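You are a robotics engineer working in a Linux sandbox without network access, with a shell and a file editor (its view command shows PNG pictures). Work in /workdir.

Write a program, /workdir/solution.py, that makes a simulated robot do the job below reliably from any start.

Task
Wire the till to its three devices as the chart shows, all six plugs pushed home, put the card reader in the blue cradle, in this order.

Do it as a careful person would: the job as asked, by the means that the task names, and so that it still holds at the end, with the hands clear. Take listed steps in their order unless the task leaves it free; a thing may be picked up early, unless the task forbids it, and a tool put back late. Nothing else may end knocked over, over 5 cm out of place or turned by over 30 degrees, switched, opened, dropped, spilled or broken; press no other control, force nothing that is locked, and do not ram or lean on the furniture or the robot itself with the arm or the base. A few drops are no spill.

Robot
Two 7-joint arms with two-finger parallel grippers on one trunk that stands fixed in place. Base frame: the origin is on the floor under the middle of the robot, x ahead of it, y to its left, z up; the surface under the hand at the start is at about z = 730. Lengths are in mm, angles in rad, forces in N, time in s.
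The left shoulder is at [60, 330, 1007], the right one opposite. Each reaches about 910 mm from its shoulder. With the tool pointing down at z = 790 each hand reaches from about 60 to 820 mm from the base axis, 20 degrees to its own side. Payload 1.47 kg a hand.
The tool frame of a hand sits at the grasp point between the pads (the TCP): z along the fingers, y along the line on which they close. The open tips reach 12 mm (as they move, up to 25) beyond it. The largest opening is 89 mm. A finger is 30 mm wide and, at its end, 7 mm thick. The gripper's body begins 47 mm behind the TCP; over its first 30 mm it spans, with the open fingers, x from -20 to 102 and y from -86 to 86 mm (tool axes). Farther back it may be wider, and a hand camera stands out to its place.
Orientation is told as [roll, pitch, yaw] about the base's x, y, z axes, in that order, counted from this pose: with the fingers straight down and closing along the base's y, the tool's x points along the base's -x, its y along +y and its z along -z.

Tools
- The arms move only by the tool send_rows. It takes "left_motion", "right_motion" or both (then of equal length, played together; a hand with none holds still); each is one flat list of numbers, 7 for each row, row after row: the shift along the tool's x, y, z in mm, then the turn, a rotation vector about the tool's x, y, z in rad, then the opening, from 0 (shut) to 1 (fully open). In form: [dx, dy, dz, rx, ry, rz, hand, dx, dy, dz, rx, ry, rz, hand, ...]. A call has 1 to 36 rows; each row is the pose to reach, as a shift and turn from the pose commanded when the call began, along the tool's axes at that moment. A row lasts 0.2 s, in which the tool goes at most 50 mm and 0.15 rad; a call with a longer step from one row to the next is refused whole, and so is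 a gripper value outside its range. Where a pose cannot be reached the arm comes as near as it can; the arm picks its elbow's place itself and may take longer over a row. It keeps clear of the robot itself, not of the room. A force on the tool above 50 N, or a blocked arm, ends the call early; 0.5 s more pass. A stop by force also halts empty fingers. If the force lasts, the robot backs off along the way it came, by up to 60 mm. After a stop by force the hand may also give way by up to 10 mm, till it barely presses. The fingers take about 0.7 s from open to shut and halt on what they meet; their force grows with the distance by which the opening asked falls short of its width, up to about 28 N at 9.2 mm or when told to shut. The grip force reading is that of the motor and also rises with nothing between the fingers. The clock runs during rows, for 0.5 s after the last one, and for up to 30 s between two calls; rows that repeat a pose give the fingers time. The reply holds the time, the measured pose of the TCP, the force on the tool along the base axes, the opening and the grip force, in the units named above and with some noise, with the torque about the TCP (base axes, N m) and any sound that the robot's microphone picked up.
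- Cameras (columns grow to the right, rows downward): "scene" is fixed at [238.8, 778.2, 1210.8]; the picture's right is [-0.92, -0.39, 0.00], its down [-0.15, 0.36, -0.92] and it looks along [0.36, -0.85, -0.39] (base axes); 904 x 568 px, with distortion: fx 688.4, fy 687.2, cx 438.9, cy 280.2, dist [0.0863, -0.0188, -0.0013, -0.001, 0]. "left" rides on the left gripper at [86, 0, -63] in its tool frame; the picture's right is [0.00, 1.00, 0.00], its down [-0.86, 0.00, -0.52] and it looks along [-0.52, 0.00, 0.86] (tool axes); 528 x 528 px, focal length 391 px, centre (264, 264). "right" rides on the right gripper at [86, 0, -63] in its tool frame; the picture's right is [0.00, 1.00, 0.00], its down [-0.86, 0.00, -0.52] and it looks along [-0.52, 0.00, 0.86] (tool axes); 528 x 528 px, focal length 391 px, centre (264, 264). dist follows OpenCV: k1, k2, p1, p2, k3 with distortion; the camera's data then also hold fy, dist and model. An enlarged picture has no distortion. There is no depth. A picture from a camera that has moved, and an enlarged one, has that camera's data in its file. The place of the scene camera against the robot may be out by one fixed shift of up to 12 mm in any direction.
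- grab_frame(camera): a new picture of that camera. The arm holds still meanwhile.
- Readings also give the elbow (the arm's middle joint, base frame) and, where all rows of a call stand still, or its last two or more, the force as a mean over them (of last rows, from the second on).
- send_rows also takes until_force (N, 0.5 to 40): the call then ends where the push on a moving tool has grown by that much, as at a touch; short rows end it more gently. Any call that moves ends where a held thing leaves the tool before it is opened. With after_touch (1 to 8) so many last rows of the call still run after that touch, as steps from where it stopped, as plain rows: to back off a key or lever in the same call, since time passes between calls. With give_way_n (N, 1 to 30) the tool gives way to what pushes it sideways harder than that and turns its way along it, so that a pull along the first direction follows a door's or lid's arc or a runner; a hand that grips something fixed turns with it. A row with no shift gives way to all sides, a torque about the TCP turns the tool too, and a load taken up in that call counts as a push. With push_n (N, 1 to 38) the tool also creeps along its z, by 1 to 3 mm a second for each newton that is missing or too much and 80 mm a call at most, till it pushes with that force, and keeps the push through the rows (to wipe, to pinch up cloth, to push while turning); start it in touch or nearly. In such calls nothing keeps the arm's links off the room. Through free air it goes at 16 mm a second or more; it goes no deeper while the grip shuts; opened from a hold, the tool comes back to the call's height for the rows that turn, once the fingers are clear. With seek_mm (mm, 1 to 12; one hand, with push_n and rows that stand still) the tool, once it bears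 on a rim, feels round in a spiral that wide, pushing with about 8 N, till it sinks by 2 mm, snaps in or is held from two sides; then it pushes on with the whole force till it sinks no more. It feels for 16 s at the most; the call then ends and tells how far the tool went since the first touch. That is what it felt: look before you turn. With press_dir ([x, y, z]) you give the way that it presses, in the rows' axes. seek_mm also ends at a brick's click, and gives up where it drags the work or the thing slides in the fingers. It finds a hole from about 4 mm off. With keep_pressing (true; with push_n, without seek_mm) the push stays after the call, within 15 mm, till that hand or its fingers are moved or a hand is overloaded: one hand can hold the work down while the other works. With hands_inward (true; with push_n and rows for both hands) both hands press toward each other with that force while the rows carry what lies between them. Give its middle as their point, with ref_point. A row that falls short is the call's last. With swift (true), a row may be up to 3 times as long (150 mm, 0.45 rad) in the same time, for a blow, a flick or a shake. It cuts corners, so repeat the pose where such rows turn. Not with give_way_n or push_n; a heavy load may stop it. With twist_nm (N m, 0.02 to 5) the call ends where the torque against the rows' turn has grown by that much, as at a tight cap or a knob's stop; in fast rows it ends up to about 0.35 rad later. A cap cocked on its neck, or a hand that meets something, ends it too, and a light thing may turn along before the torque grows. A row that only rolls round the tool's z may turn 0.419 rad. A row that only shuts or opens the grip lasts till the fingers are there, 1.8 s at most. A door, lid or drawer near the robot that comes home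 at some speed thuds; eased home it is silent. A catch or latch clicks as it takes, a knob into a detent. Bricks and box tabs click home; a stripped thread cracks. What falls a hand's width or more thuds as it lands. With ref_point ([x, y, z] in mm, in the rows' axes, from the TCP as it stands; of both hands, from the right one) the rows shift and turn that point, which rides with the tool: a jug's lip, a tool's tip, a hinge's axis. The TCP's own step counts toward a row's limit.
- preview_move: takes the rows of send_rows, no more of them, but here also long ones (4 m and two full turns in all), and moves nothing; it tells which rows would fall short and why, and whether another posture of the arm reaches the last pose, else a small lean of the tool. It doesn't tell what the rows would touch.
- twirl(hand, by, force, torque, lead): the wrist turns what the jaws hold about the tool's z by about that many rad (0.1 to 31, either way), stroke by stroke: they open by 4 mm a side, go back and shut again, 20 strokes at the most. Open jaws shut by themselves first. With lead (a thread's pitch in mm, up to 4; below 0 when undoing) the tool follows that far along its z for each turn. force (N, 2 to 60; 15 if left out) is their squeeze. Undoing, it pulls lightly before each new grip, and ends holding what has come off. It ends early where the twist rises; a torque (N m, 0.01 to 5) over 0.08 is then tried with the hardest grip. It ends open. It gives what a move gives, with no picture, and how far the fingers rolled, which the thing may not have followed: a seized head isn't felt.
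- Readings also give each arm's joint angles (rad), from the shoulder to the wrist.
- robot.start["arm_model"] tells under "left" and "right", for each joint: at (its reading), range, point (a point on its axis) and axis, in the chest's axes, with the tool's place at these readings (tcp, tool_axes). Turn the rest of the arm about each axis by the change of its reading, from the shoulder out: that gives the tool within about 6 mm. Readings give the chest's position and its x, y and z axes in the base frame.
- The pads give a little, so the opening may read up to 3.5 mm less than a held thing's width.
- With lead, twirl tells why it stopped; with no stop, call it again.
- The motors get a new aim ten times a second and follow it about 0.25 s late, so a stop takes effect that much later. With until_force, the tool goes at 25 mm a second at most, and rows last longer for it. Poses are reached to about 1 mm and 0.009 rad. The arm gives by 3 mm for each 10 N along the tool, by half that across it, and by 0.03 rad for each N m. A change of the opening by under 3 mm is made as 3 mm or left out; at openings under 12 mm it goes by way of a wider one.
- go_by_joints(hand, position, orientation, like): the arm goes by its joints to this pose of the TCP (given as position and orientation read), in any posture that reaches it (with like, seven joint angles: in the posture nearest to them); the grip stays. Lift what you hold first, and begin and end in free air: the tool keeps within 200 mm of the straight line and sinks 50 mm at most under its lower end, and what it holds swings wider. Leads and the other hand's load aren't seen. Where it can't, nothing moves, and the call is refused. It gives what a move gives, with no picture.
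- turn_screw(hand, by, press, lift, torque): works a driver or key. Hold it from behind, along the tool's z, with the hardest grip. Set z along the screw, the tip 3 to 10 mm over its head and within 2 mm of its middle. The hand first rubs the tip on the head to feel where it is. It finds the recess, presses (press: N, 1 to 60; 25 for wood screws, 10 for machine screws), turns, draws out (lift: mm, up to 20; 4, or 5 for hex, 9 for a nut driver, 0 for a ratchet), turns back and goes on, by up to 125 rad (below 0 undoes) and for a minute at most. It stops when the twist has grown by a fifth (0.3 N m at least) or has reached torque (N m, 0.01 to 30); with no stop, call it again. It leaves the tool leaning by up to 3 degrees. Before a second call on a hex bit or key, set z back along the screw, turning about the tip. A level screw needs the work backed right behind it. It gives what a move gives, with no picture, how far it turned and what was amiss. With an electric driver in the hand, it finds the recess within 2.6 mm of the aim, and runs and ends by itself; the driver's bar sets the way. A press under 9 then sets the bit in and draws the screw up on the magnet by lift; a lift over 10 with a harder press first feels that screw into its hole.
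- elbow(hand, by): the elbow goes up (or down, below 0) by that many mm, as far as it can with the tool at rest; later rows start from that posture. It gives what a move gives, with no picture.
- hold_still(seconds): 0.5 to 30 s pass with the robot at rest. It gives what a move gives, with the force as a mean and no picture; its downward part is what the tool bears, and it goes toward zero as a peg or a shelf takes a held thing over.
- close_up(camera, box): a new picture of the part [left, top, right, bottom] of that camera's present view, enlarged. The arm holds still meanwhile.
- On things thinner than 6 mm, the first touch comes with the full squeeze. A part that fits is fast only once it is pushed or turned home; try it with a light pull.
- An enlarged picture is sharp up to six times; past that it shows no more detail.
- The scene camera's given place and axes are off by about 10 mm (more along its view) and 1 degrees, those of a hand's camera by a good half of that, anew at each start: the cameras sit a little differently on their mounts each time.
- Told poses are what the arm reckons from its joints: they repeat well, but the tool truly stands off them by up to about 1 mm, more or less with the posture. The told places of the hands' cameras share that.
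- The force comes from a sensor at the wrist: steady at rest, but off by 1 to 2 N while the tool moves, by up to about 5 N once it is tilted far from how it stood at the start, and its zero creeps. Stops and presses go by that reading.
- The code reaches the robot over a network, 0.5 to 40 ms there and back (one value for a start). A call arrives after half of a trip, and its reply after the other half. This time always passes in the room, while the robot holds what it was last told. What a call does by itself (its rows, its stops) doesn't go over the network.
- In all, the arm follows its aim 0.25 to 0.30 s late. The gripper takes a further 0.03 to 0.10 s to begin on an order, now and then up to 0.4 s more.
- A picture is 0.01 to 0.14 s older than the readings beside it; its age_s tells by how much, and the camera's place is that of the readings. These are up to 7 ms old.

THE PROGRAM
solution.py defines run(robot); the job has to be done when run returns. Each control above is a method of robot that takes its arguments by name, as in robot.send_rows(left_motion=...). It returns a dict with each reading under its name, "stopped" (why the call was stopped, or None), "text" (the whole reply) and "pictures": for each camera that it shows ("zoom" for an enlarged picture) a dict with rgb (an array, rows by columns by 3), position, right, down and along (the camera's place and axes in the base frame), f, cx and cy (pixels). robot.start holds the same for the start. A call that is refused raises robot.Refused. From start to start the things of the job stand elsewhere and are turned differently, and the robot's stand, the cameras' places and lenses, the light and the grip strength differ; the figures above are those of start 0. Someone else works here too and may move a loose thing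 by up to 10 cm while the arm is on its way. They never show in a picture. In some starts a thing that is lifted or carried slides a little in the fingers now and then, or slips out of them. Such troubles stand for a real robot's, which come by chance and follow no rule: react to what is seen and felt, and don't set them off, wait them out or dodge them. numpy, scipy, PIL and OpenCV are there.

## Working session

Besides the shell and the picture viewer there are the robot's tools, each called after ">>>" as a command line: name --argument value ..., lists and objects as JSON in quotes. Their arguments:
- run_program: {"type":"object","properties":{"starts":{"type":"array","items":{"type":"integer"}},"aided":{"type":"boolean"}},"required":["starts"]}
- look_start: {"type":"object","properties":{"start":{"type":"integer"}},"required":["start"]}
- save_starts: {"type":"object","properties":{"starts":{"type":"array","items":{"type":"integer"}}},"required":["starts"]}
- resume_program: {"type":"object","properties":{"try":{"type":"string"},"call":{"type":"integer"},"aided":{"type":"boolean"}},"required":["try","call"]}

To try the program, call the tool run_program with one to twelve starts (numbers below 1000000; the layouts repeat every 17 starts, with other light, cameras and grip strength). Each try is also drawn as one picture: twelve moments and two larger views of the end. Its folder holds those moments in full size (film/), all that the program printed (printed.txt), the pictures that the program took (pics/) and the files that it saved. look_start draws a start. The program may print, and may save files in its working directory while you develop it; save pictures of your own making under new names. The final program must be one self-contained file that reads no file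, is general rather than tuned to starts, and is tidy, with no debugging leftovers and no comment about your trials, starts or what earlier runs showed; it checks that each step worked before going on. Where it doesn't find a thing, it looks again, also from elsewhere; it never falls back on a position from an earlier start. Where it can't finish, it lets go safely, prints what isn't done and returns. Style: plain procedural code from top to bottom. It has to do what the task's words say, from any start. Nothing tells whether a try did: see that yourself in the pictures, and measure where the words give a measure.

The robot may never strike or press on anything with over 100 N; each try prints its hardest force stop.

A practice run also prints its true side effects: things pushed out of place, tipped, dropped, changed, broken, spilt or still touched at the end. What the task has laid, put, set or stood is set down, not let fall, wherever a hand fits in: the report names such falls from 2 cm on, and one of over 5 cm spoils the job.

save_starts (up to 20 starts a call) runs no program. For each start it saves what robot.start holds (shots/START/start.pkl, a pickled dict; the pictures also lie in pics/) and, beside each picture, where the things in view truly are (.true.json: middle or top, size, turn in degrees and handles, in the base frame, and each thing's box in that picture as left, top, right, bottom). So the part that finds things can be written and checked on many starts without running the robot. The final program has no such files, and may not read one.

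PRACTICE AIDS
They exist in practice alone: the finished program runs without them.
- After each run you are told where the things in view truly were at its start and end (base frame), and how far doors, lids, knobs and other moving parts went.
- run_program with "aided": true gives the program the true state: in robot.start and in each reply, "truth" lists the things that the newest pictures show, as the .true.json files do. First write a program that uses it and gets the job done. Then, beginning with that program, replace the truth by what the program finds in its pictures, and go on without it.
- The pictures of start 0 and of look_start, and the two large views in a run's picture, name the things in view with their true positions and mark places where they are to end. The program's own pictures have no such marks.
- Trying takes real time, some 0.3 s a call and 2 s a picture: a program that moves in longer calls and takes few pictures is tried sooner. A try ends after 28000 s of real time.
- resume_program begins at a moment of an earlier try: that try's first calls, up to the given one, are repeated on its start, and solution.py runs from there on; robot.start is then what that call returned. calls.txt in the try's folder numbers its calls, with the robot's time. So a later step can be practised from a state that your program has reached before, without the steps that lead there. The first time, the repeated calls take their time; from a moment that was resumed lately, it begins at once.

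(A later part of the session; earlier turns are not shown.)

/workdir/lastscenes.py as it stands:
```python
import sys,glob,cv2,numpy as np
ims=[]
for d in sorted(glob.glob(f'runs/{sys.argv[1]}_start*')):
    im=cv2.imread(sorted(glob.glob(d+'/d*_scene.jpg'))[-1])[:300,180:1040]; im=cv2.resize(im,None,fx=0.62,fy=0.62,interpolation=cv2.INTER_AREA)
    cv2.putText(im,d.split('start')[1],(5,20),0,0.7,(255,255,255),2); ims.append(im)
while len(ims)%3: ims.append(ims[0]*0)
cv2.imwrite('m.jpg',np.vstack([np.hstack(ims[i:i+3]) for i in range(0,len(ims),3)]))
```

```bash
cd /workdir && cat runs/016_start99/log.txt | cut -c1-220 | head -200
```

```text
   3 r go_b [319.7, -519.9, 1059.9] [0.0, 0.0, -1.028] F[0.3, -0.5, -0.1] w88.8 j3,7 -0.176,-2.649   
   4 r send [319.9, -519.9, 1060.0] [-0.002, 0.0, -1.026] F[0.4, -0.3, 0.1] w88.8 j3,7 -0.176,-2.648   
   5 l go_b [512.6, 384.7, 969.7] [-0.002, -0.342, 0.153] F[-0.4, -0.4, 0.2] w88.8 j3,7 -0.904,-2.702   
   6 l send [512.5, 384.5, 969.6] [0.003, -0.351, 0.15] F[-0.1, -0.2, 0.2] w88.8 j3,7 -0.895,-2.691   
   9 l go_b [517.8, 330.0, 969.6] [0.002, -0.347, -0.304] F[-0.1, 0.2, 0.1] w88.8 j3,7 -1.075,-2.573   
   10 l send [517.6, 330.2, 970.0] [0.002, -0.349, -0.295] F[-0.1, 0.3, 0.1] w88.8 j3,7 -1.075,-2.564   
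   14 l go_b [514.4, 166.2, 969.7] [-0.002, -0.346, 0.204] F[-0.2, -0.2, 0.2] w88.8 j3,7 0.007,-2.334   
   15 l send [512.6, 166.5, 969.8] [-0.002, -0.345, 0.195] F[-0.4, -0.2, 0.2] w88.8 j3,7 0.005,-2.344   
   18 l go_b [520.7, 167.9, 970.0] [-0.001, -0.344, -0.348] F[0.0, 0.3, 0.1] w88.8 j3,7 -1.192,-2.691   
   19 l send [520.5, 168.2, 969.5] [0.0, -0.344, -0.348] F[0.0, 0.4, -0.2] w88.8 j3,7 -1.192,-2.691   
fix left [ 3.43  0.55  4.81 -0.54  6.19 -5.48]
   23 l go_b [320.1, 520.2, 1059.8] [-0.004, 0.004, 1.033] F[0.1, 0.2, 0.2] w88.8 j3,7 -0.182,-2.644   
   24 l send [320.3, 519.9, 1060.6] [0.004, -0.007, 1.024] F[0.3, 0.1, 0.1] w88.8 j3,7 -0.176,-2.646   
   26 r go_b [512.2, -225.1, 970.0] [0.002, -0.342, -0.154] F[0.0, 0.0, -0.5] w88.8 j3,7 0.014,-2.569   
   28 r send [512.6, -224.2, 969.9] [-0.005, -0.349, -0.143] F[0.3, -0.3, -0.3] w88.8 j3,7 0.016,-2.569   
   31 r go_b [518.5, -170.3, 970.4] [0.002, -0.349, 0.3] F[0.2, -0.6, -0.2] w88.8 j3,7 -1.093,-2.709   
   32 r send [517.9, -170.1, 969.5] [-0.002, -0.344, 0.302] F[-0.2, -0.1, -0.4] w88.8 j3,7 -1.093,-2.71   
   35 r go_b [514.3, -6.5, 970.0] [-0.002, -0.344, -0.202] F[-0.2, -0.7, 0.0] w88.8 j3,7 0.017,-2.028   
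   36 r send [513.8, -6.5, 969.8] [-0.002, -0.344, -0.201] F[0.0, -0.6, -0.2] w88.8 j3,7 0.017,-2.03   
   39 r go_b [520.6, -8.2, 970.2] [0.0, -0.346, 0.347] F[-0.2, -0.4, -0.5] w88.8 j3,7 0.206,-2.731   
   40 r send [520.6, -8.3, 969.9] [0.0, -0.344, 0.356] F[-0.2, -0.4, 0.1] w88.8 j3,7 0.206,-2.744   
fix right [-0.66 -3.52  0.83  3.39  2.95 -0.64]
till [706.  100.  752.5] 3.98
socket blue [705.66 174.53 753.04] [-0.34 -0.47  0.54] 6 0.28
socket red [705.48  99.45 753.17] [-0.52 -0.55  0.67] 6 0.25
socket yellow [705.49  24.41 753.14] [-0.51 -0.59  0.64] 6 0.27
   49 r go_b [535.6, -230.1, 1049.4] [-0.003, -0.002, 0.002] F[0.1, -0.4, 0.1] w88.8 j3,7 0.016,-2.934   
   50 r send [535.1, -231.0, 1049.2] [0.003, 0.003, 0.002] F[0.2, -0.6, 0.0] w88.8 j3,7 0.014,-2.941   
   53 r go_b [534.7, -23.8, 1049.4] [-0.002, 0.0, 0.0] F[0.1, 0.4, 0.3] w88.8 j3,7 0.028,-2.562   
   54 r send [535.9, -27.1, 1049.5] [0.002, -0.002, -0.002] F[0.5, -0.3, 0.2] w88.8 j3,7 0.026,-2.569   
   56 r go_b [318.8, -520.2, 1060.2] [0.002, -0.004, -1.031] F[0.3, 0.0, 0.1] w88.8 j3,7 -0.18,-2.644   
   57 r send [320.8, -519.9, 1060.0] [-0.002, 0.006, -1.031] F[0.0, -0.2, -0.2] w88.8 j3,7 -0.18,-2.642   
   60 l go_b [535.8, 359.5, 1049.6] [-0.002, 0.0, 0.003] F[-0.1, 0.0, -0.3] w88.8 j3,7 -1.468,-3.054   
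   61 l send [535.5, 358.9, 1048.5] [-0.002, -0.002, -0.005] F[-0.3, -0.5, 0.6] w88.8 j3,7 -1.457,-3.039   
  reader [ 509.8 -302.7  741.7] 1.35 [0.02 0.01] 0.77 [0.02, 0.1, 0.02]
  covering {'y<r': 8.0}
SCENE 3 [('b', -59, 225, 7, -5, 1.84), ('b', -45, 405, 7, -4, 1.67), ('r', -81, -208, 7, 13, 1.93), ('r', -123, -32, 7, 15, 1.91), ('y', 44, -152, 7, 21, 1.94), ('y', -42, 52, 7, 25, 1.88)]
  saved d01_scene real 87
  series 8.57 B1 Y2(-81,-152)~ R1(-190,30) Y1 B2 R1 R2 Y2 {(2, 1)}
  plan plan_shift ('blue', 'till') [-100.  150.    8.] left [-7.    1.2   0.17  0.  ] 8.54 0.83
  plan plan_insert ('blue', 'printer') [-15. 290.  24.] left [-7.    1.2   0.17  0.  ] 8.57 0.28
DO insert_plug blue ('blue', 'printer') left [-7.    1.2   0.17  0.  ] [660. 504. 736.]  call 50
   81 l go_b [580.1, 506.2, 954.4] [0.0, -0.168, -0.074] F[-0.2, 0.5, 0.4] w88.8 j3,7 -0.089,2.656   
   82 l send [633.8, 506.1, 845.3] [0.0, -0.166, -0.065] F[-0.3, 0.4, 0.0] w88.8 j3,7 -0.077,2.66   
  reaim [ 0.9 -0.5  0. ] 0.004 0.0
   85 l send [639.0, 504.9, 821.4] [-0.002, -0.176, -0.068] F[-0.1, 0.1, 0.5] w36.8 j3,7 -0.068,2.646   
   86 l send [644.5, 506.2, 791.4] [0.001, -0.164, -0.075] F[-0.4, 0.5, 0.0] w36.8 j3,7 -0.04,2.653   
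   88 l send [648.9, 503.3, 764.4] [-0.002, -0.177, -0.077] F[-0.2, 0.1, 0.1] w36.8 j3,7 -0.03,2.641 {'until_force': 4.0}  
   89 l send [650.0, 505.3, 761.0] [0.005, -0.169, -0.068] F[-0.1, 0.2, 0.4] w36.8 j3,7 -0.04,2.655 {'until_force': 4.0}  
   90 l send [649.1, 504.6, 757.0] [0.005, -0.169, -0.068] F[-0.2, 0.4, 0.6] w36.8 j3,7 -0.04,2.653 {'until_force': 3.0} stopped in row 6 (left hand): the force on the tool changed by as much as was asked; the commanded 
  touch True 731.0
   91 l send [649.9, 505.2, 758.8] [0.005, -0.169, -0.068] F[-0.3, 0.1, 0.3] w36.8 j3,7 -0.042,2.653   
   92 l send [649.9, 505.1, 758.8] [0.005, -0.169, -0.068] F[-0.3, 0.1, 0.4] w18.8 j3,7 -0.042,2.653   
  width 18.8
   95 l send [649.5, 504.5, 799.3] [0.005, -0.169, -0.068] F[-0.3, 0.3, 0.0] w18.8 j3,7 -0.059,2.662 {'until_force': 5.5}  
   96 l send [620.7, 505.5, 798.6] [0.005, -0.169, -0.068] F[-0.3, 0.1, 0.1] w18.8 j3,7 -0.063,2.634 {'until_force': 5.5}  
   102 l send [621.5, 390.5, 800.0] [0.007, -0.169, 0.002] F[-0.2, 0.3, 0.2] w18.8 j3,7 -0.11,2.95 {'until_force': 5.5}  
   104 l send [642.9, 389.9, 772.0] [0.003, -0.169, 0.009] F[-0.4, 0.4, 0.1] w18.8 j3,7 -0.175,2.897 {'until_force': 5.5}  
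  in hand [-0.16 -0.21 -0.26] [ 0.004 -0.002  0.003] 0.55
socket blue [704.08 390.08 754.32] [-1.46  0.62  1.2 ] 1 0.34
  cam in tool [ 86.16  -0.45 -63.5 ] [ 1.2  2.4 -0.7]
  saved d02_hand real 164
  socket slid [-1.09  0.01  0.44]
   106 l send [657.9, 389.6, 774.8] [0.004, -0.167, 0.0] F[-0.1, -0.1, 0.0] w18.8 j3,7 -0.173,2.896 {'until_force': 5.5}  
   108 l send [662.6, 390.4, 776.2] [0.003, -0.168, 0.009] F[-0.2, 0.0, 0.2] w18.8 j3,7 -0.176,2.904   
   109 l send [664.2, 390.3, 774.8] [0.003, -0.168, 0.009] F[-0.1, 0.0, 0.1] w18.8 j3,7 -0.176,2.904   
   110 l send [666.7, 389.7, 775.1] [0.009, -0.173, -0.002] F[-0.4, 0.1, -0.4] w18.8 j3,7 -0.178,2.902   
  try ('blue', 'printer') 0 0
   111 l send [667.0, 390.0, 775.8] [0.009, -0.173, 0.0] F[-0.2, 0.2, 0.1] w18.8 j3,7 -0.178,2.902   
   111 l send [668.4, 389.8, 775.5] [0.009, -0.173, 0.0] F[-0.5, 0.2, 0.0] w18.8 j3,7 -0.178,2.902   
  press [-10.1  -0.3   0.2] [-0.3  0.  -0.1]  [ 0.004 -0.004 -0.004]
   112 l send [668.4, 389.8, 775.6] [0.009, -0.173, 0.0] F[-0.5, 0.0, 0.1] w18.8 j3,7 -0.178,2.902   
  press [-10.1  -0.3   0.3] [-0.3 -0.2  0. ]  [ 0.004 -0.004 -0.004]
   113 l send [669.8, 389.5, 775.6] [0.009, -0.173, 0.0] F[-0.4, -0.2, -0.1] w18.8 j3,7 -0.178,2.902   
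  press [-8.7 -0.6  0.3] [-0.2 -0.4 -0.2]  [ 0.004 -0.004 -0.004]
   114 l send [670.9, 389.5, 775.2] [0.009, -0.171, 0.0] F[-1.6, 0.4, -0.3] w18.8 j3,7 -0.178,2.904   
  press [-7.6 -0.6 -0.2] [-1.4  0.2 -0.4]  [ 0.004 -0.002 -0.004]
   114 l send [671.3, 389.5, 775.3] [0.009, -0.171, 0.0] F[-3.1, 0.1, 0.3] w18.8 j3,7 -0.178,2.904   
  press [-7.2 -0.6 -0.1] [-2.9 -0.1  0.2]  [ 0.004 -0.002 -0.004]
   115 l send [671.5, 389.5, 775.4] [0.009, -0.169, 0.0] F[-3.7, 0.2, -0.6] w18.8 j3,7 -0.178,2.906   
  press [-7.1 -0.6  0. ] [-3.5  0.  -0.7]  [ 0.004  0.    -0.004]
   116 l send [672.6, 389.5, 775.2] [0.009, -0.169, -0.002] F[-4.7, -0.4, 1.3] w18.8 j3,7 -0.178,2.902   
  press [-6.  -0.6 -0.2] [-4.5 -0.6  1.2]  [ 0.004  0.    -0.006]
   117 l send [673.0, 389.5, 775.3] [0.009, -0.167, 0.0] F[-6.2, 0.3, 0.4] w18.8 j3,7 -0.18,2.906   
  press [-5.6 -0.6 -0.1] [-6.   0.1  0.3]  [ 0.004  0.002 -0.004]
   118 l send [673.0, 389.5, 775.2] [0.009, -0.167, 0.0] F[-7.6, 0.2, 2.1] w18.8 j3,7 -0.18,2.906   
  press [-5.6 -0.6 -0.2] [-7.4  0.   2. ]  [ 0.004  0.002 -0.004]
   118 l send [673.2, 389.6, 775.3] [0.007, -0.164, -0.002] F[-8.6, -0.5, 1.5] w18.8 j3,7 -0.178,2.904   
  press [-5.5 -0.6 -0.1] [-8.4 -0.7  1.4]  [ 0.002  0.005 -0.006]
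   119 l send [674.2, 389.7, 775.2] [0.009, -0.164, 0.0] F[-8.3, 0.4, 1.1] w18.8 j3,7 -0.18,2.906   
  press [-4.5 -0.4 -0.2] [-8.1  0.2  1. ]  [ 0.004  0.005 -0.004]
   120 l send [674.6, 389.7, 775.2] [0.009, -0.162, 0.0] F[-10.0, 0.1, 1.8] w18.8 j3,7 -0.18,2.908   
  press [-4.1 -0.4 -0.2] [-9.8 -0.1  1.7]  [ 0.004  0.007 -0.004]
   121 l send [675.3, 389.9, 775.4] [0.009, -0.161, 0.0] F[-12.4, 0.0, 3.2] w18.8 j3,7 -0.182,2.908   
  press [-3.4 -0.2 -0. ] [-12.2  -0.2   3.1]  [ 0.004  0.008 -0.004]
   122 l send [675.5, 389.9, 775.4] [0.009, -0.161, 0.0] F[-13.5, 0.1, 3.5] w18.8 j3,7 -0.182,2.908   
  press [-3.2 -0.2 -0. ] [-13.3  -0.1   3.4]  [ 0.004  0.008 -0.004]
   122 l send [675.7, 390.0, 775.5] [0.007, -0.157, 0.0] F[-14.4, -0.6, 3.0] w18.8 j3,7 -0.18,2.908   
  press [-3.1 -0.2  0. ] [-14.2  -0.8   2.9]  [ 0.002  0.012 -0.004]
   123 l send [676.0, 390.0, 775.6] [0.009, -0.157, 0.0] F[-15.7, 0.0, 3.5] w18.8 j3,7 -0.182,2.909   
  press [-2.8 -0.1  0.1] [-15.5  -0.2   3.4]  [ 0.004  0.012 -0.004]
   124 l send [679.8, 389.8, 775.4] [0.009, -0.161, 0.0] F[-7.8, 0.3, -0.8] w18.8 j3,7 -0.182,2.909   ['heard: snap']
  press [ 1.1 -0.3 -0. ] [-7.6  0.1 -0.9] SNAP [ 0.004  0.008 -0.004]
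   125 l send [679.9, 389.8, 775.4] [0.009, -0.159, 0.0] F[-13.2, -0.1, 2.5] w18.8 j3,7 -0.182,2.909   
  press [ 1.1 -0.3 -0.1] [-13.   -0.3   2.4] SNAP [ 0.004  0.01  -0.004]
   126 l send [679.9, 389.8, 775.4] [0.009, -0.159, 0.0] F[-12.2, -0.1, 0.7] w18.8 j3,7 -0.182,2.909   
  press [ 1.1 -0.3 -0.1] [-12.   -0.3   0.6] SNAP [ 0.004  0.01  -0.004]
   126 l send [679.9, 389.8, 775.5] [0.009, -0.155, 0.0] F[-15.5, 0.0, 2.4] w18.8 j3,7 -0.182,2.909   
  press [ 1.  -0.3 -0. ] [-15.3  -0.2   2.3] SNAP [ 0.004  0.014 -0.004]
   127 l send [679.8, 389.8, 775.4] [0.009, -0.161, 0.0] F[-8.5, 0.1, -0.6] w18.8 j3,7 -0.182,2.908   
   129 l send [679.9, 389.8, 775.5] [0.009, -0.162, 0.0] F[-0.2, 0.2, 0.1] w34.9 j3,7 -0.183,2.908   
   130 l send [680.8, 389.2, 797.2] [0.009, -0.173, 0.0] F[-0.2, 0.1, 0.0] w34.9 j3,7 -0.194,2.911 {'until_force': 8.0}  
   131 l send [672.3, 388.7, 847.2] [0.007, -0.175, 0.0] F[-0.3, 0.0, 0.1] w34.9 j3,7 -0.223,2.927   
  seated? ('blue', 'printer') [ 1.79 -0.26 -0.44] [ 0.009 -0.011  0.002] 1.0
RESULT True
   134 l send [618.4, 388.7, 956.5] [0.009, -0.169, 0.0] F[-0.1, 0.0, 0.3] w88.8 j3,7 -0.281,2.978   
   141 l go_b [534.6, 360.3, 1049.3] [0.0, -0.003, 0.005] F[-0.3, 0.1, 0.1] w88.8 j3,7 -1.431,-3.047   
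   142 l send [534.5, 358.6, 1049.1] [0.0, -0.004, -0.004] F[0.3, -0.3, 0.3] w88.8 j3,7 -1.438,-3.037   
   146 l go_b [534.7, -26.0, 1048.2] [0.0, 0.002, -0.002] F[-0.1, 0.3, 0.1] w88.8 j3,7 0.035,-2.492   
   146 l send [534.6, -24.6, 1049.9] [0.0, 0.0, -0.002] F[-0.1, 0.0, 0.2] w88.8 j3,7 0.033,-2.492   
   150 l go_b [321.2, 519.8, 1060.0] [-0.002, -0.003, 1.026] F[-0.2, -0.1, 0.2] w88.8 j3,7 -0.18,-2.646   
   152 l send [319.0, 519.5, 1060.2] [0.002, 0.005, 1.035] F[-0.1, 0.3, 0.0] w88.8 j3,7 -0.182,-2.641   
   153 r go_b [535.0, -228.7, 1049.0] [-0.002, 0.002, 0.005] F[0.1, -0.3, 0.0] w88.8 j3,7 0.152,-2.934   
   154 r send [533.7, -232.2, 1049.1] [0.004, -0.002, -0.002] F[-0.1, -0.4, 0.3] w88.8 j3,7 0.147,-2.937   
  seated? ('blue', 'printer') [ 1.37  0.18 -0.06] [0.025 0.004 0.01 ] 0.95
  reader [ 509.8 -302.6  741.8] 1.35 [0.02 0.01] 0.8 [0.02, 0.1, 0.02]
  covering {'y<r': 8.0}
SCENE 3 [('b', -59, 219, 9, 36, 1.91), ('r', -80, -207, 9, 13, 1.92), ('r', -122, -32, 9, 15, 1.91), ('y', 44, -150, 9, 21, 1.94), ('y', -41, 53, 9, 25, 1.89)]
  saved d03_scene real 233
  series 7.26 Y2(-81,-150)~ R1(-190,30) Y1 R1 B2 R2 Y2 {(2, 1)}
  plan plan_pull ('yellow', 'scanner') [ -81. -150.    9.] right [0.   0.3  0.12 0.  ] 7.26 2.25
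  plan plan_shift ('red', 'till') [-190.  -30.    8.] left [8.  1.2 0.1 0. ] 7.73 0.66
DO shift_plug red ('red', 'till') left [8.  1.2 0.1 0. ] [582.  68. 738.] [515.  69. 737.] call 113
   164 r go_b [318.4, -520.4, 1059.7] [0.007, 0.005, -1.034] F[-0.1, -0.6, -0.2] w88.8 j3,7 -0.188,-2.646   
   165 r send [320.9, -519.6, 1060.5] [-0.005, 0.0, -1.024] F[0.1, 0.0, -0.1] w88.8 j3,7 -0.18,-2.642   
   167 l go_b [525.5, 67.2, 955.8] [0.0, -0.101, 0.264] F[-0.2, 0.0, 0.0] w88.8 j3,7 0.009,-2.292   
   169 l send [578.2, 66.2, 848.8] [0.0, -0.101, 0.265] F[-0.3, -0.2, 0.2] w88.8 j3,7 0.005,-2.32   
  reaim [ 0.1 -0.7  0. ] 0.011 0.0
   172 l send [581.0, 66.9, 822.3] [0.002, -0.099, 0.25] F[-0.2, -0.1, 0.3] w32.3 j3,7 0.01,-2.33   
   173 l send [584.0, 67.6, 793.2] [0.002, -0.099, 0.25] F[-0.2, -0.2, 0.2] w32.3 j3,7 0.01,-2.325   
   174 l send [587.1, 68.3, 765.6] [-0.004, -0.101, 0.25] F[-0.1, 0.1, 0.1] w32.3 j3,7 0.014,-2.321 {'until_force': 4.0}  
   175 l send [587.0, 68.2, 762.2] [-0.004, -0.101, 0.25] F[-0.2, 0.0, 0.2] w32.3 j3,7 0.014,-2.32 {'until_force': 4.0}  
   178 l send [587.2, 68.4, 756.2] [-0.004, -0.101, 0.25] F[-0.1, 0.0, 0.8] w32.3 j3,7 0.014,-2.318 {'until_force': 3.0} stopped in row 7 (left hand): the force on the tool changed by as much as was asked; the commanded 
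  touch True 730.5
   178 l send [587.0, 68.6, 758.4] [-0.004, -0.101, 0.25] F[-0.1, 0.0, 0.2] w32.3 j3,7 0.016,-2.318   
   180 l send [587.1, 68.4, 758.5] [0.003, -0.098, 0.249] F[-0.7, 0.1, 2.4] w14.8 j3,7 0.014,-2.316   
  width 14.8
   182 l send [586.6, 69.1, 791.9] [0.003, -0.098, 0.249] F[-0.1, -0.1, 0.1] w14.8 j3,7 0.026,-2.323 {'until_force': 5.5}  
   186 l send [520.0, 69.1, 792.8] [0.0, -0.101, 0.001] F[-0.1, -0.1, 0.1] w14.8 j3,7 0.101,-2.485 {'until_force': 5.5}  
   187 l send [520.3, 69.0, 763.4] [0.0, -0.101, 0.001] F[-0.3, -0.3, 0.2] w14.8 j3,7 0.093,-2.464 {'until_force': 4.0}  
   189 l send [519.9, 69.2, 758.8] [0.0, -0.101, 0.001] F[0.1, -0.3, 0.4] w14.8 j3,7 0.091,-2.461 {'until_force': 3.0} stopped in row 5 (left hand): the force on the tool changed by as much as was asked; the commanded po
   190 l send [519.9, 69.2, 758.7] [0.0, -0.101, 0.001] F[-0.1, -0.2, 0.3] w32.8 j3,7 0.091,-2.461   
   192 l send [518.5, 69.0, 778.3] [-0.002, -0.101, 0.003] F[-0.1, -0.3, 0.2] w32.8 j3,7 0.105,-2.468 {'until_force': 8.0}  
   193 l send [513.3, 69.2, 828.1] [0.0, -0.101, 0.001] F[-0.2, -0.1, 0.4] w32.8 j3,7 0.136,-2.489   
RESULT True
   194 l send [449.5, 68.8, 956.0] [0.002, -0.101, 0.001] F[-0.3, -0.3, 0.5] w88.8 j3,7 0.195,-2.494   
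   197 l go_b [534.5, 359.8, 1048.7] [0.0, -0.003, -0.003] F[0.2, -0.2, 0.1] w88.8 j3,7 -1.429,-3.058   
   198 l send [534.6, 359.4, 1048.7] [-0.005, 0.003, 0.005] F[0.2, -0.3, 0.3] w88.8 j3,7 -1.461,-3.035   
   201 l go_b [534.1, -25.9, 1049.0] [0.002, -0.002, 0.004] F[-0.2, 0.0, 0.4] w88.8 j3,7 0.026,-2.487   
   202 l send [535.2, -24.9, 1048.8] [-0.005, 0.003, -0.005] F[-0.2, -0.2, 0.1] w88.8 j3,7 0.028,-2.501   
   206 l go_b [321.2, 519.8, 1059.7] [-0.002, 0.0, 1.026] F[-0.1, -0.1, 0.3] w88.8 j3,7 -0.178,-2.648   
   208 l send [318.7, 520.0, 1060.7] [-0.002, 0.0, 1.035] F[-0.1, 0.2, 0.2] w88.8 j3,7 -0.18,-2.642   
   209 r go_b [534.5, -227.9, 1048.8] [-0.003, 0.002, 0.0] F[0.0, 0.1, -0.4] w88.8 j3,7 0.148,-2.925   
   210 r send [534.5, -232.7, 1049.4] [0.0, -0.004, -0.002] F[-0.1, 0.0, 0.2] w88.8 j3,7 0.143,-2.934   
  seated? ('blue', 'printer') [ 1.45  0.12 -0.07] [0.017 0.007 0.009] 0.95
  reader [ 509.7 -302.7  741.9] 1.35 [0.02 0.01] 0.8 [0.02, 0.1, 0.02]
  covering {}
SCENE 3 [('b', -59, 219, 8, 36, 1.88), ('r', -186, -27, 8, 20, 1.95), ('r', -80, -206, 8, 7, 1.93), ('y', 45, -150, 8, 21, 1.94), ('y', -41, 54, 8, 25, 1.88)]
  saved d04_scene real 313
  series 5.19 R2 Y1 R1 Y2(-65,-150)~ Y2 B2 set()
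  plan plan_insert ('red', 'cradle') [ -14. -215.   24.] right [-7.    1.2   0.17  0.  ] 5.19 0.32
DO insert_plug red ('red', 'cradle') right [-7.    1.2   0.17  0.  ] [ 624. -106.  738.]  call 148
   217 r go_b [543.3, -109.3, 955.3] [-0.002, -0.169, 0.131] F[-0.2, -0.1, 0.3] w88.8 j3,7 0.262,-2.758   
   218 r send [599.1, -109.2, 849.3] [0.002, -0.171, 0.129] F[-0.5, -0.3, 0.0] w88.8 j3,7 0.305,-2.688   
  reaim [ 0.1 -0.8  0. ] 0.012 0.0
   221 r send [602.7, -110.6, 822.4] [-0.003, -0.166, 0.134] F[-0.1, -0.5, 0.0] w33.2 j3,7 0.286,-2.672   
   222 r send [607.8, -109.0, 794.2] [0.0, -0.171, 0.141] F[0.0, 0.1, 0.0] w33.2 j3,7 0.271,-2.66   
   223 r send [610.9, -107.9, 764.7] [0.0, -0.169, 0.142] F[0.0, -0.3, -0.1] w33.2 j3,7 0.248,-2.637 {'until_force': 4.0}  
   224 r send [613.7, -108.3, 763.4] [0.002, -0.171, 0.134] F[0.1, 0.1, 0.3] w33.2 j3,7 0.244,-2.63 {'until_force': 4.0}  
   226 r send [614.0, -108.6, 757.0] [0.0, -0.171, 0.134] F[0.2, -0.5, 0.2] w33.2 j3,7 0.241,-2.625 {'until_force': 3.0} stopped in row 7 (right hand): the force on the tool changed by as much as was asked; the commanded
  touch True 730.4
   227 r send [613.8, -108.7, 758.7] [0.002, -0.171, 0.134] F[0.1, -0.2, 0.2] w33.2 j3,7 0.243,-2.627   
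   228 r send [613.8, -108.7, 758.7] [0.002, -0.171, 0.134] F[0.2, 0.0, 0.2] w15.3 j3,7 0.243,-2.627   
  width 15.3
   230 r send [613.4, -109.0, 799.9] [0.002, -0.171, 0.133] F[-0.2, -0.4, -0.1] w15.3 j3,7 0.283,-2.655 {'until_force': 5.5}  
   232 r send [619.0, -115.8, 798.4] [0.002, -0.169, 0.002] F[0.0, -0.1, 0.1] w15.3 j3,7 0.243,-2.534 {'until_force': 5.5}  
   233 r send [642.1, -115.7, 773.2] [0.007, -0.177, -0.007] F[0.0, -0.1, -0.2] w14.8 j3,7 0.223,-2.531 {'until_force': 5.5}  
  in hand [-0.41  0.06 -0.68] [-0.001 -0.001 -0.001] 0.45
socket red [ 708.15 -115.24  752.01] [ 2.61  0.3  -1.11] 1 0.36
  cam in tool [ 85.75  -0.33 -62.99] [ 1.4  1.3 -1.3]
  saved d05_hand real 347
  socket slid [-4.29 -0.04  1.71]
   236 r send [656.9, -114.9, 774.9] [0.0, -0.171, -0.005] F[-0.1, 0.0, 0.1] w14.8 j3,7 0.227,-2.548 {'until_force': 5.5}  
   237 r send [661.6, -115.7, 774.8] [0.002, -0.169, -0.005] F[-0.1, -0.3, -0.6] w14.8 j3,7 0.227,-2.555   
   238 r send [664.8, -115.2, 775.2] [0.002, -0.171, -0.005] F[0.3, -0.6, -0.1] w14.8 j3,7 0.227,-2.557   
   239 r send [665.9, -115.6, 775.4] [0.002, -0.171, -0.005] F[0.0, -0.2, 0.0] w14.8 j3,7 0.227,-2.559   
  try ('red', 'cradle') 0 0
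   240 r send [665.9, -115.6, 775.3] [0.0, -0.171, -0.005] F[0.0, -0.3, -0.1] w14.8 j3,7 0.227,-2.559   
   241 r send [666.6, -114.9, 775.2] [0.002, -0.171, -0.005] F[-0.4, -0.4, 0.0] w14.8 j3,7 0.227,-2.559   
  press [-12.5   0.4   0.1] [-0.4 -0.1  0.1]  [-0.    -0.     0.001]
```

```bash
cd /workdir && grep -nE "^DO|seated|RESULT|heard|SCENE|SNAP|FAIL|pull" runs/016_start99/log.txt | grep -v "^.*press" | cut -c1-200; python lastscenes.py 016
```

```text
37:SCENE 3 [('b', -59, 225, 7, -5, 1.84), ('b', -45, 405, 7, -4, 1.67), ('r', -81, -208, 7, 13, 1.93), ('r', -123, -32, 7, 15, 1.91), ('y', 44, -152, 7, 21, 1.94), ('y', -42, 52, 7, 25, 1.88)]
42:DO insert_plug blue ('blue', 'printer') left [-7.    1.2   0.17  0.  ] [660. 504. 736.]  call 50
102:   124 l send [679.8, 389.8, 775.4] [0.009, -0.161, 0.0] F[-7.8, 0.3, -0.8] w18.8 j3,7 -0.182,2.909   ['heard: snap']
114:  seated? ('blue', 'printer') [ 1.79 -0.26 -0.44] [ 0.009 -0.011  0.002] 1.0
115:RESULT True
125:  seated? ('blue', 'printer') [ 1.37  0.18 -0.06] [0.025 0.004 0.01 ] 0.95
128:SCENE 3 [('b', -59, 219, 9, 36, 1.91), ('r', -80, -207, 9, 13, 1.92), ('r', -122, -32, 9, 15, 1.91), ('y', 44, -150, 9, 21, 1.94), ('y', -41, 53, 9, 25, 1.89)]
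131:  plan plan_pull ('yellow', 'scanner') [ -81. -150.    9.] right [0.   0.3  0.12 0.  ] 7.26 2.25
133:DO shift_plug red ('red', 'till') left [8.  1.2 0.1 0. ] [582.  68. 738.] [515.  69. 737.] call 113
155:RESULT True
165:  seated? ('blue', 'printer') [ 1.45  0.12 -0.07] [0.017 0.007 0.009] 0.95
168:SCENE 3 [('b', -59, 219, 8, 36, 1.88), ('r', -186, -27, 8, 20, 1.95), ('r', -80, -206, 8, 7, 1.93), ('y', 45, -150, 8, 21, 1.94), ('y', -41, 54, 8, 25, 1.88)]
172:DO insert_plug red ('red', 'cradle') right [-7.    1.2   0.17  0.  ] [ 624. -106.  738.]  call 148
233:   254 r send [679.1, -114.8, 775.5] [0.002, -0.159, -0.009] F[-8.4, 0.4, -0.5] w14.8 j3,7 0.234,-2.578   ['heard: snap']
247:  seated? ('red', 'cradle') [ 1.48  0.02 -0.14] [-0.007 -0.019 -0.007] 1.0
248:RESULT True
258:  seated? ('blue', 'printer') [ 1.82  0.26 -0.06] [0.023 0.005 0.012] 0.9
259:  seated? ('red', 'cradle') [ 0.87 -0.65 -0.02] [-0.024  0.007 -0.016] 0.95
262:SCENE 3 [('b', -58, 219, 8, 36, 1.89), ('r', -184, -27, 8, 40, 1.9), ('y', 44, -152, 8, 21, 1.94), ('y', -42, 51, 8, 25, 1.93)]
266:DO insert_plug yellow ('yellow', 'till') left [-7.    1.2   0.17  0.  ] [663. 151. 737.]  call 212
336:   335 l send [678.3, 25.1, 775.9] [-0.011, -0.147, -0.002] F[-7.9, 0.0, -0.6] w18.8 j3,7 0.145,-2.541   ['heard: snap']
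350:  seated? ('yellow', 'till') [ 2.55 -0.06 -0.86] [-0.016 -0.014  0.003] 1.0
351:RESULT True
361:  seated? ('blue', 'printer') [ 1.37  0.1  -0.05] [0.02  0.003 0.008] 0.95
362:  seated? ('red', 'cradle') [ 2.2   0.5  -0.03] [-0.021  0.001 -0.012] 0.95
363:  seated? ('yellow', 'till') [ 2.05  0.97 -0.15] [0.037 0.018 0.013] 0.95
366:SCENE 3 [('b', -58, 219, 9, 35, 1.89), ('r', -183, -26, 9, 41, 1.95), ('y', 45, -150, 9, 22, 1.94)]
370:DO insert_plug blue ('blue', 'till') left [-7.    1.2   0.17  0.  ] [645. 319. 738.]  call 281
432:   413 l send [678.3, 174.7, 776.2] [0.003, -0.152, -0.002] F[-9.1, 0.1, 0.5] w18.8 j3,7 0.176,-2.721   ['heard: snap']
444:  seated? ('blue', 'till') [ 1.98 -0.21  0.07] [0.004 0.001 0.001] 1.0
445:RESULT True
455:  seated? ('blue', 'printer') [ 1.66 -0.17 -0.07] [0.021 0.005 0.011] 1.0
456:  seated? ('blue', 'till') [ 1.86 -0.01 -0.12] [ 0.     0.027 -0.005] 0.95
457:  seated? ('red', 'cradle') [ 1.72  0.54 -0.07] [-0.021  0.001 -0.011] 0.95
458:  seated? ('yellow', 'till') [ 1.68  0.93 -0.12] [0.037 0.014 0.017] 0.95
461:SCENE 3 [('r', -183, -26, 9, 41, 1.95), ('y', 45, -150, 9, 22, 1.93)]
464:  plan plan_pull ('yellow', 'scanner') [ -80. -150.    9.] right [0.  0.3 0.  0. ] 5.14 1.35
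465:DO pull_plug yellow ('yellow', 'scanner') right [0.  0.3 0.  0. ] [749. -50. 738.] [624. -50. 738.] call 346
480:RESULT False
490:  seated? ('blue', 'printer') [ 1.59  0.18 -0.02] [0.016 0.001 0.008] 1.0
491:  seated? ('blue', 'till') [ 1.81  0.27 -0.14] [0.002 0.014 0.001] 0.95
492:  seated? ('red', 'cradle') [ 0.64 -0.41 -0.01] [-0.025  0.001 -0.008] 0.95
493:  seated? ('yellow', 'till') [ 1.23 -0.21 -0.25] [0.04  0.011 0.017] 0.95
496:SCENE 3 [('r', -183, -27, 8, 43, 1.91), ('y', 44, -151, 9, 20, 1.94)]
499:  plan plan_pull ('yellow', 'scanner') [ -66. -151.    9.] right [0.  0.3 0.  0. ] 5.57 1.6
500:DO pull_plug yellow ('yellow', 'scanner') right [0.  0.3 0.  0. ] [748. -52. 738.] [638. -52. 738.] call 375
519:RESULT False
529:  seated? ('blue', 'printer') [ 1.55  0.16 -0.03] [0.015 0.005 0.01 ] 0.95
530:  seated? ('blue', 'till') [ 1.65  0.25 -0.17] [0.001 0.023 0.   ] 0.95
531:  seated? ('red', 'cradle') [ 0.34 -0.59 -0.02] [-0.019  0.008 -0.009] 0.95
532:  seated? ('yellow', 'till') [-1.86 -3.53 -0.58] [0.027 0.016 0.11 ] 0.95
535:SCENE 3 [('r', -182, -27, 8, 47, 1.94), ('y', -68, -175, 8, 20, 1.95)]
539:DO insert_plug yellow ('yellow', 'scanner') right [-7.    1.2   0.17  0.  ] [636. -75. 737.]  call 408
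607:   580 r send [678.7, -245.1, 775.4] [-0.002, -0.155, 0.01] F[-7.7, 0.1, -0.4] w18.8 j3,7 0.674,-2.557   ['heard: snap']
617:  seated? ('yellow', 'scanner') [ 1.57  0.19 -0.8 ] [-0.001 -0.014  0.003] 1.0
618:RESULT True
628:  seated? ('blue', 'printer') [ 1.67  0.23 -0.03] [0.02  0.003 0.011] 0.95
629:  seated? ('blue', 'till') [ 1.92  0.27 -0.18] [ 0.001  0.02  -0.001] 0.95
630:  seated? ('red', 'cradle') [ 0.93 -0.46  0.03] [-0.017  0.002 -0.006] 0.95
631:  seated? ('yellow', 'till') [-1.38 -2.86 -0.5 ] [0.034 0.013 0.107] 0.95
632:  seated? ('yellow', 'scanner') [ 0.46 -0.28 -0.35] [-0.011  0.008 -0.003] 0.95
635:SCENE 3 [('r', -182, -27, 8, 48, 1.95)]
639:DO insert_plug red ('red', 'till') left [-7.    1.2   0.17  0.  ] [521.  72. 737.]  call 475
700:   650 l send [679.2, 100.2, 776.3] [-0.002, -0.152, -0.007] F[-8.4, -0.3, -0.7] w14.8 j3,7 -0.028,-2.742   ['heard: snap']
714:  seated? ('red', 'till') [ 1.16  0.12 -0.55] [-0.001 -0.016  0.001] 1.0
715:RESULT True
725:  seated? ('blue', 'printer') [ 1.51  0.24 -0.05] [0.021 0.008 0.013] 0.95
726:  seated? ('blue', 'till') [ 1.76  0.19 -0.16] [-0.     0.018  0.002] 0.95
727:  seated? ('red', 'till') [ 0.7   1.18 -0.02] [0.029 0.023 0.009] 0.8
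728:  seated? ('red', 'cradle') [ 1.75  0.64 -0.06] [-0.02  -0.007 -0.01 ] 0.95
729:  seated? ('yellow', 'till') [-0.91 -1.46 -0.3 ] [0.025 0.    0.107] 0.95
730:  seated? ('yellow', 'scanner') [ 0.35 -0.28 -0.26] [-0.013  0.004 -0.008] 0.95
733:SCENE 3 []
735:DO cradle_reader   right [ 0.   11.5   0.33  1.  ] [ 510. -303.  742.]  call 539
779:RESULT False
789:  seated? ('blue', 'printer') [ 1.85  0.31 -0.  ] [0.021 0.001 0.008] 0.9
790:  seated? ('blue', 'till') [ 2.    0.37 -0.18] [ 0.002  0.018 -0.   ] 0.95
791:  seated? ('red', 'till') [ 0.45 -0.44 -0.33] [0.032 0.018 0.018] 0.95
792:  seated? ('red', 'cradle') [ 0.74 -0.54  0.  ] [-0.025  0.007 -0.011] 0.95
793:  seated? ('yellow', 'till') [-1.53 -2.97 -0.53] [0.038 0.004 0.106] 0.95
794:  seated? ('yellow', 'scanner') [ 0.4  -0.22 -0.34] [-0.011  0.008 -0.006] 1.0
797:SCENE 3 []
799:DO cradle_reader   right [ 0.   11.5   0.33  1.  ] [ 512. -295.  742.]  call 594
833:RESULT True
843:  seated? ('blue', 'printer') [ 1.4   0.28 -0.05] [0.02  0.002 0.01 ] 0.95
844:  seated? ('blue', 'till') [ 1.6   0.36 -0.17] [ 0.001  0.02  -0.002] 0.95
845:  seated? ('red', 'till') [ 0.17 -0.33 -0.29] [0.029 0.015 0.019] 0.95
846:  seated? ('red', 'cradle') [ 0.6  -0.45  0.  ] [-0.025  0.001 -0.009] 0.95
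847:  seated? ('yellow', 'till') [-1.77 -2.97 -0.49] [0.036 0.004 0.104] 0.95
848:  seated? ('yellow', 'scanner') [ 0.4  -0.05 -0.34] [-0.01   0.012 -0.005] 0.95
852:SCENE 3 []
```

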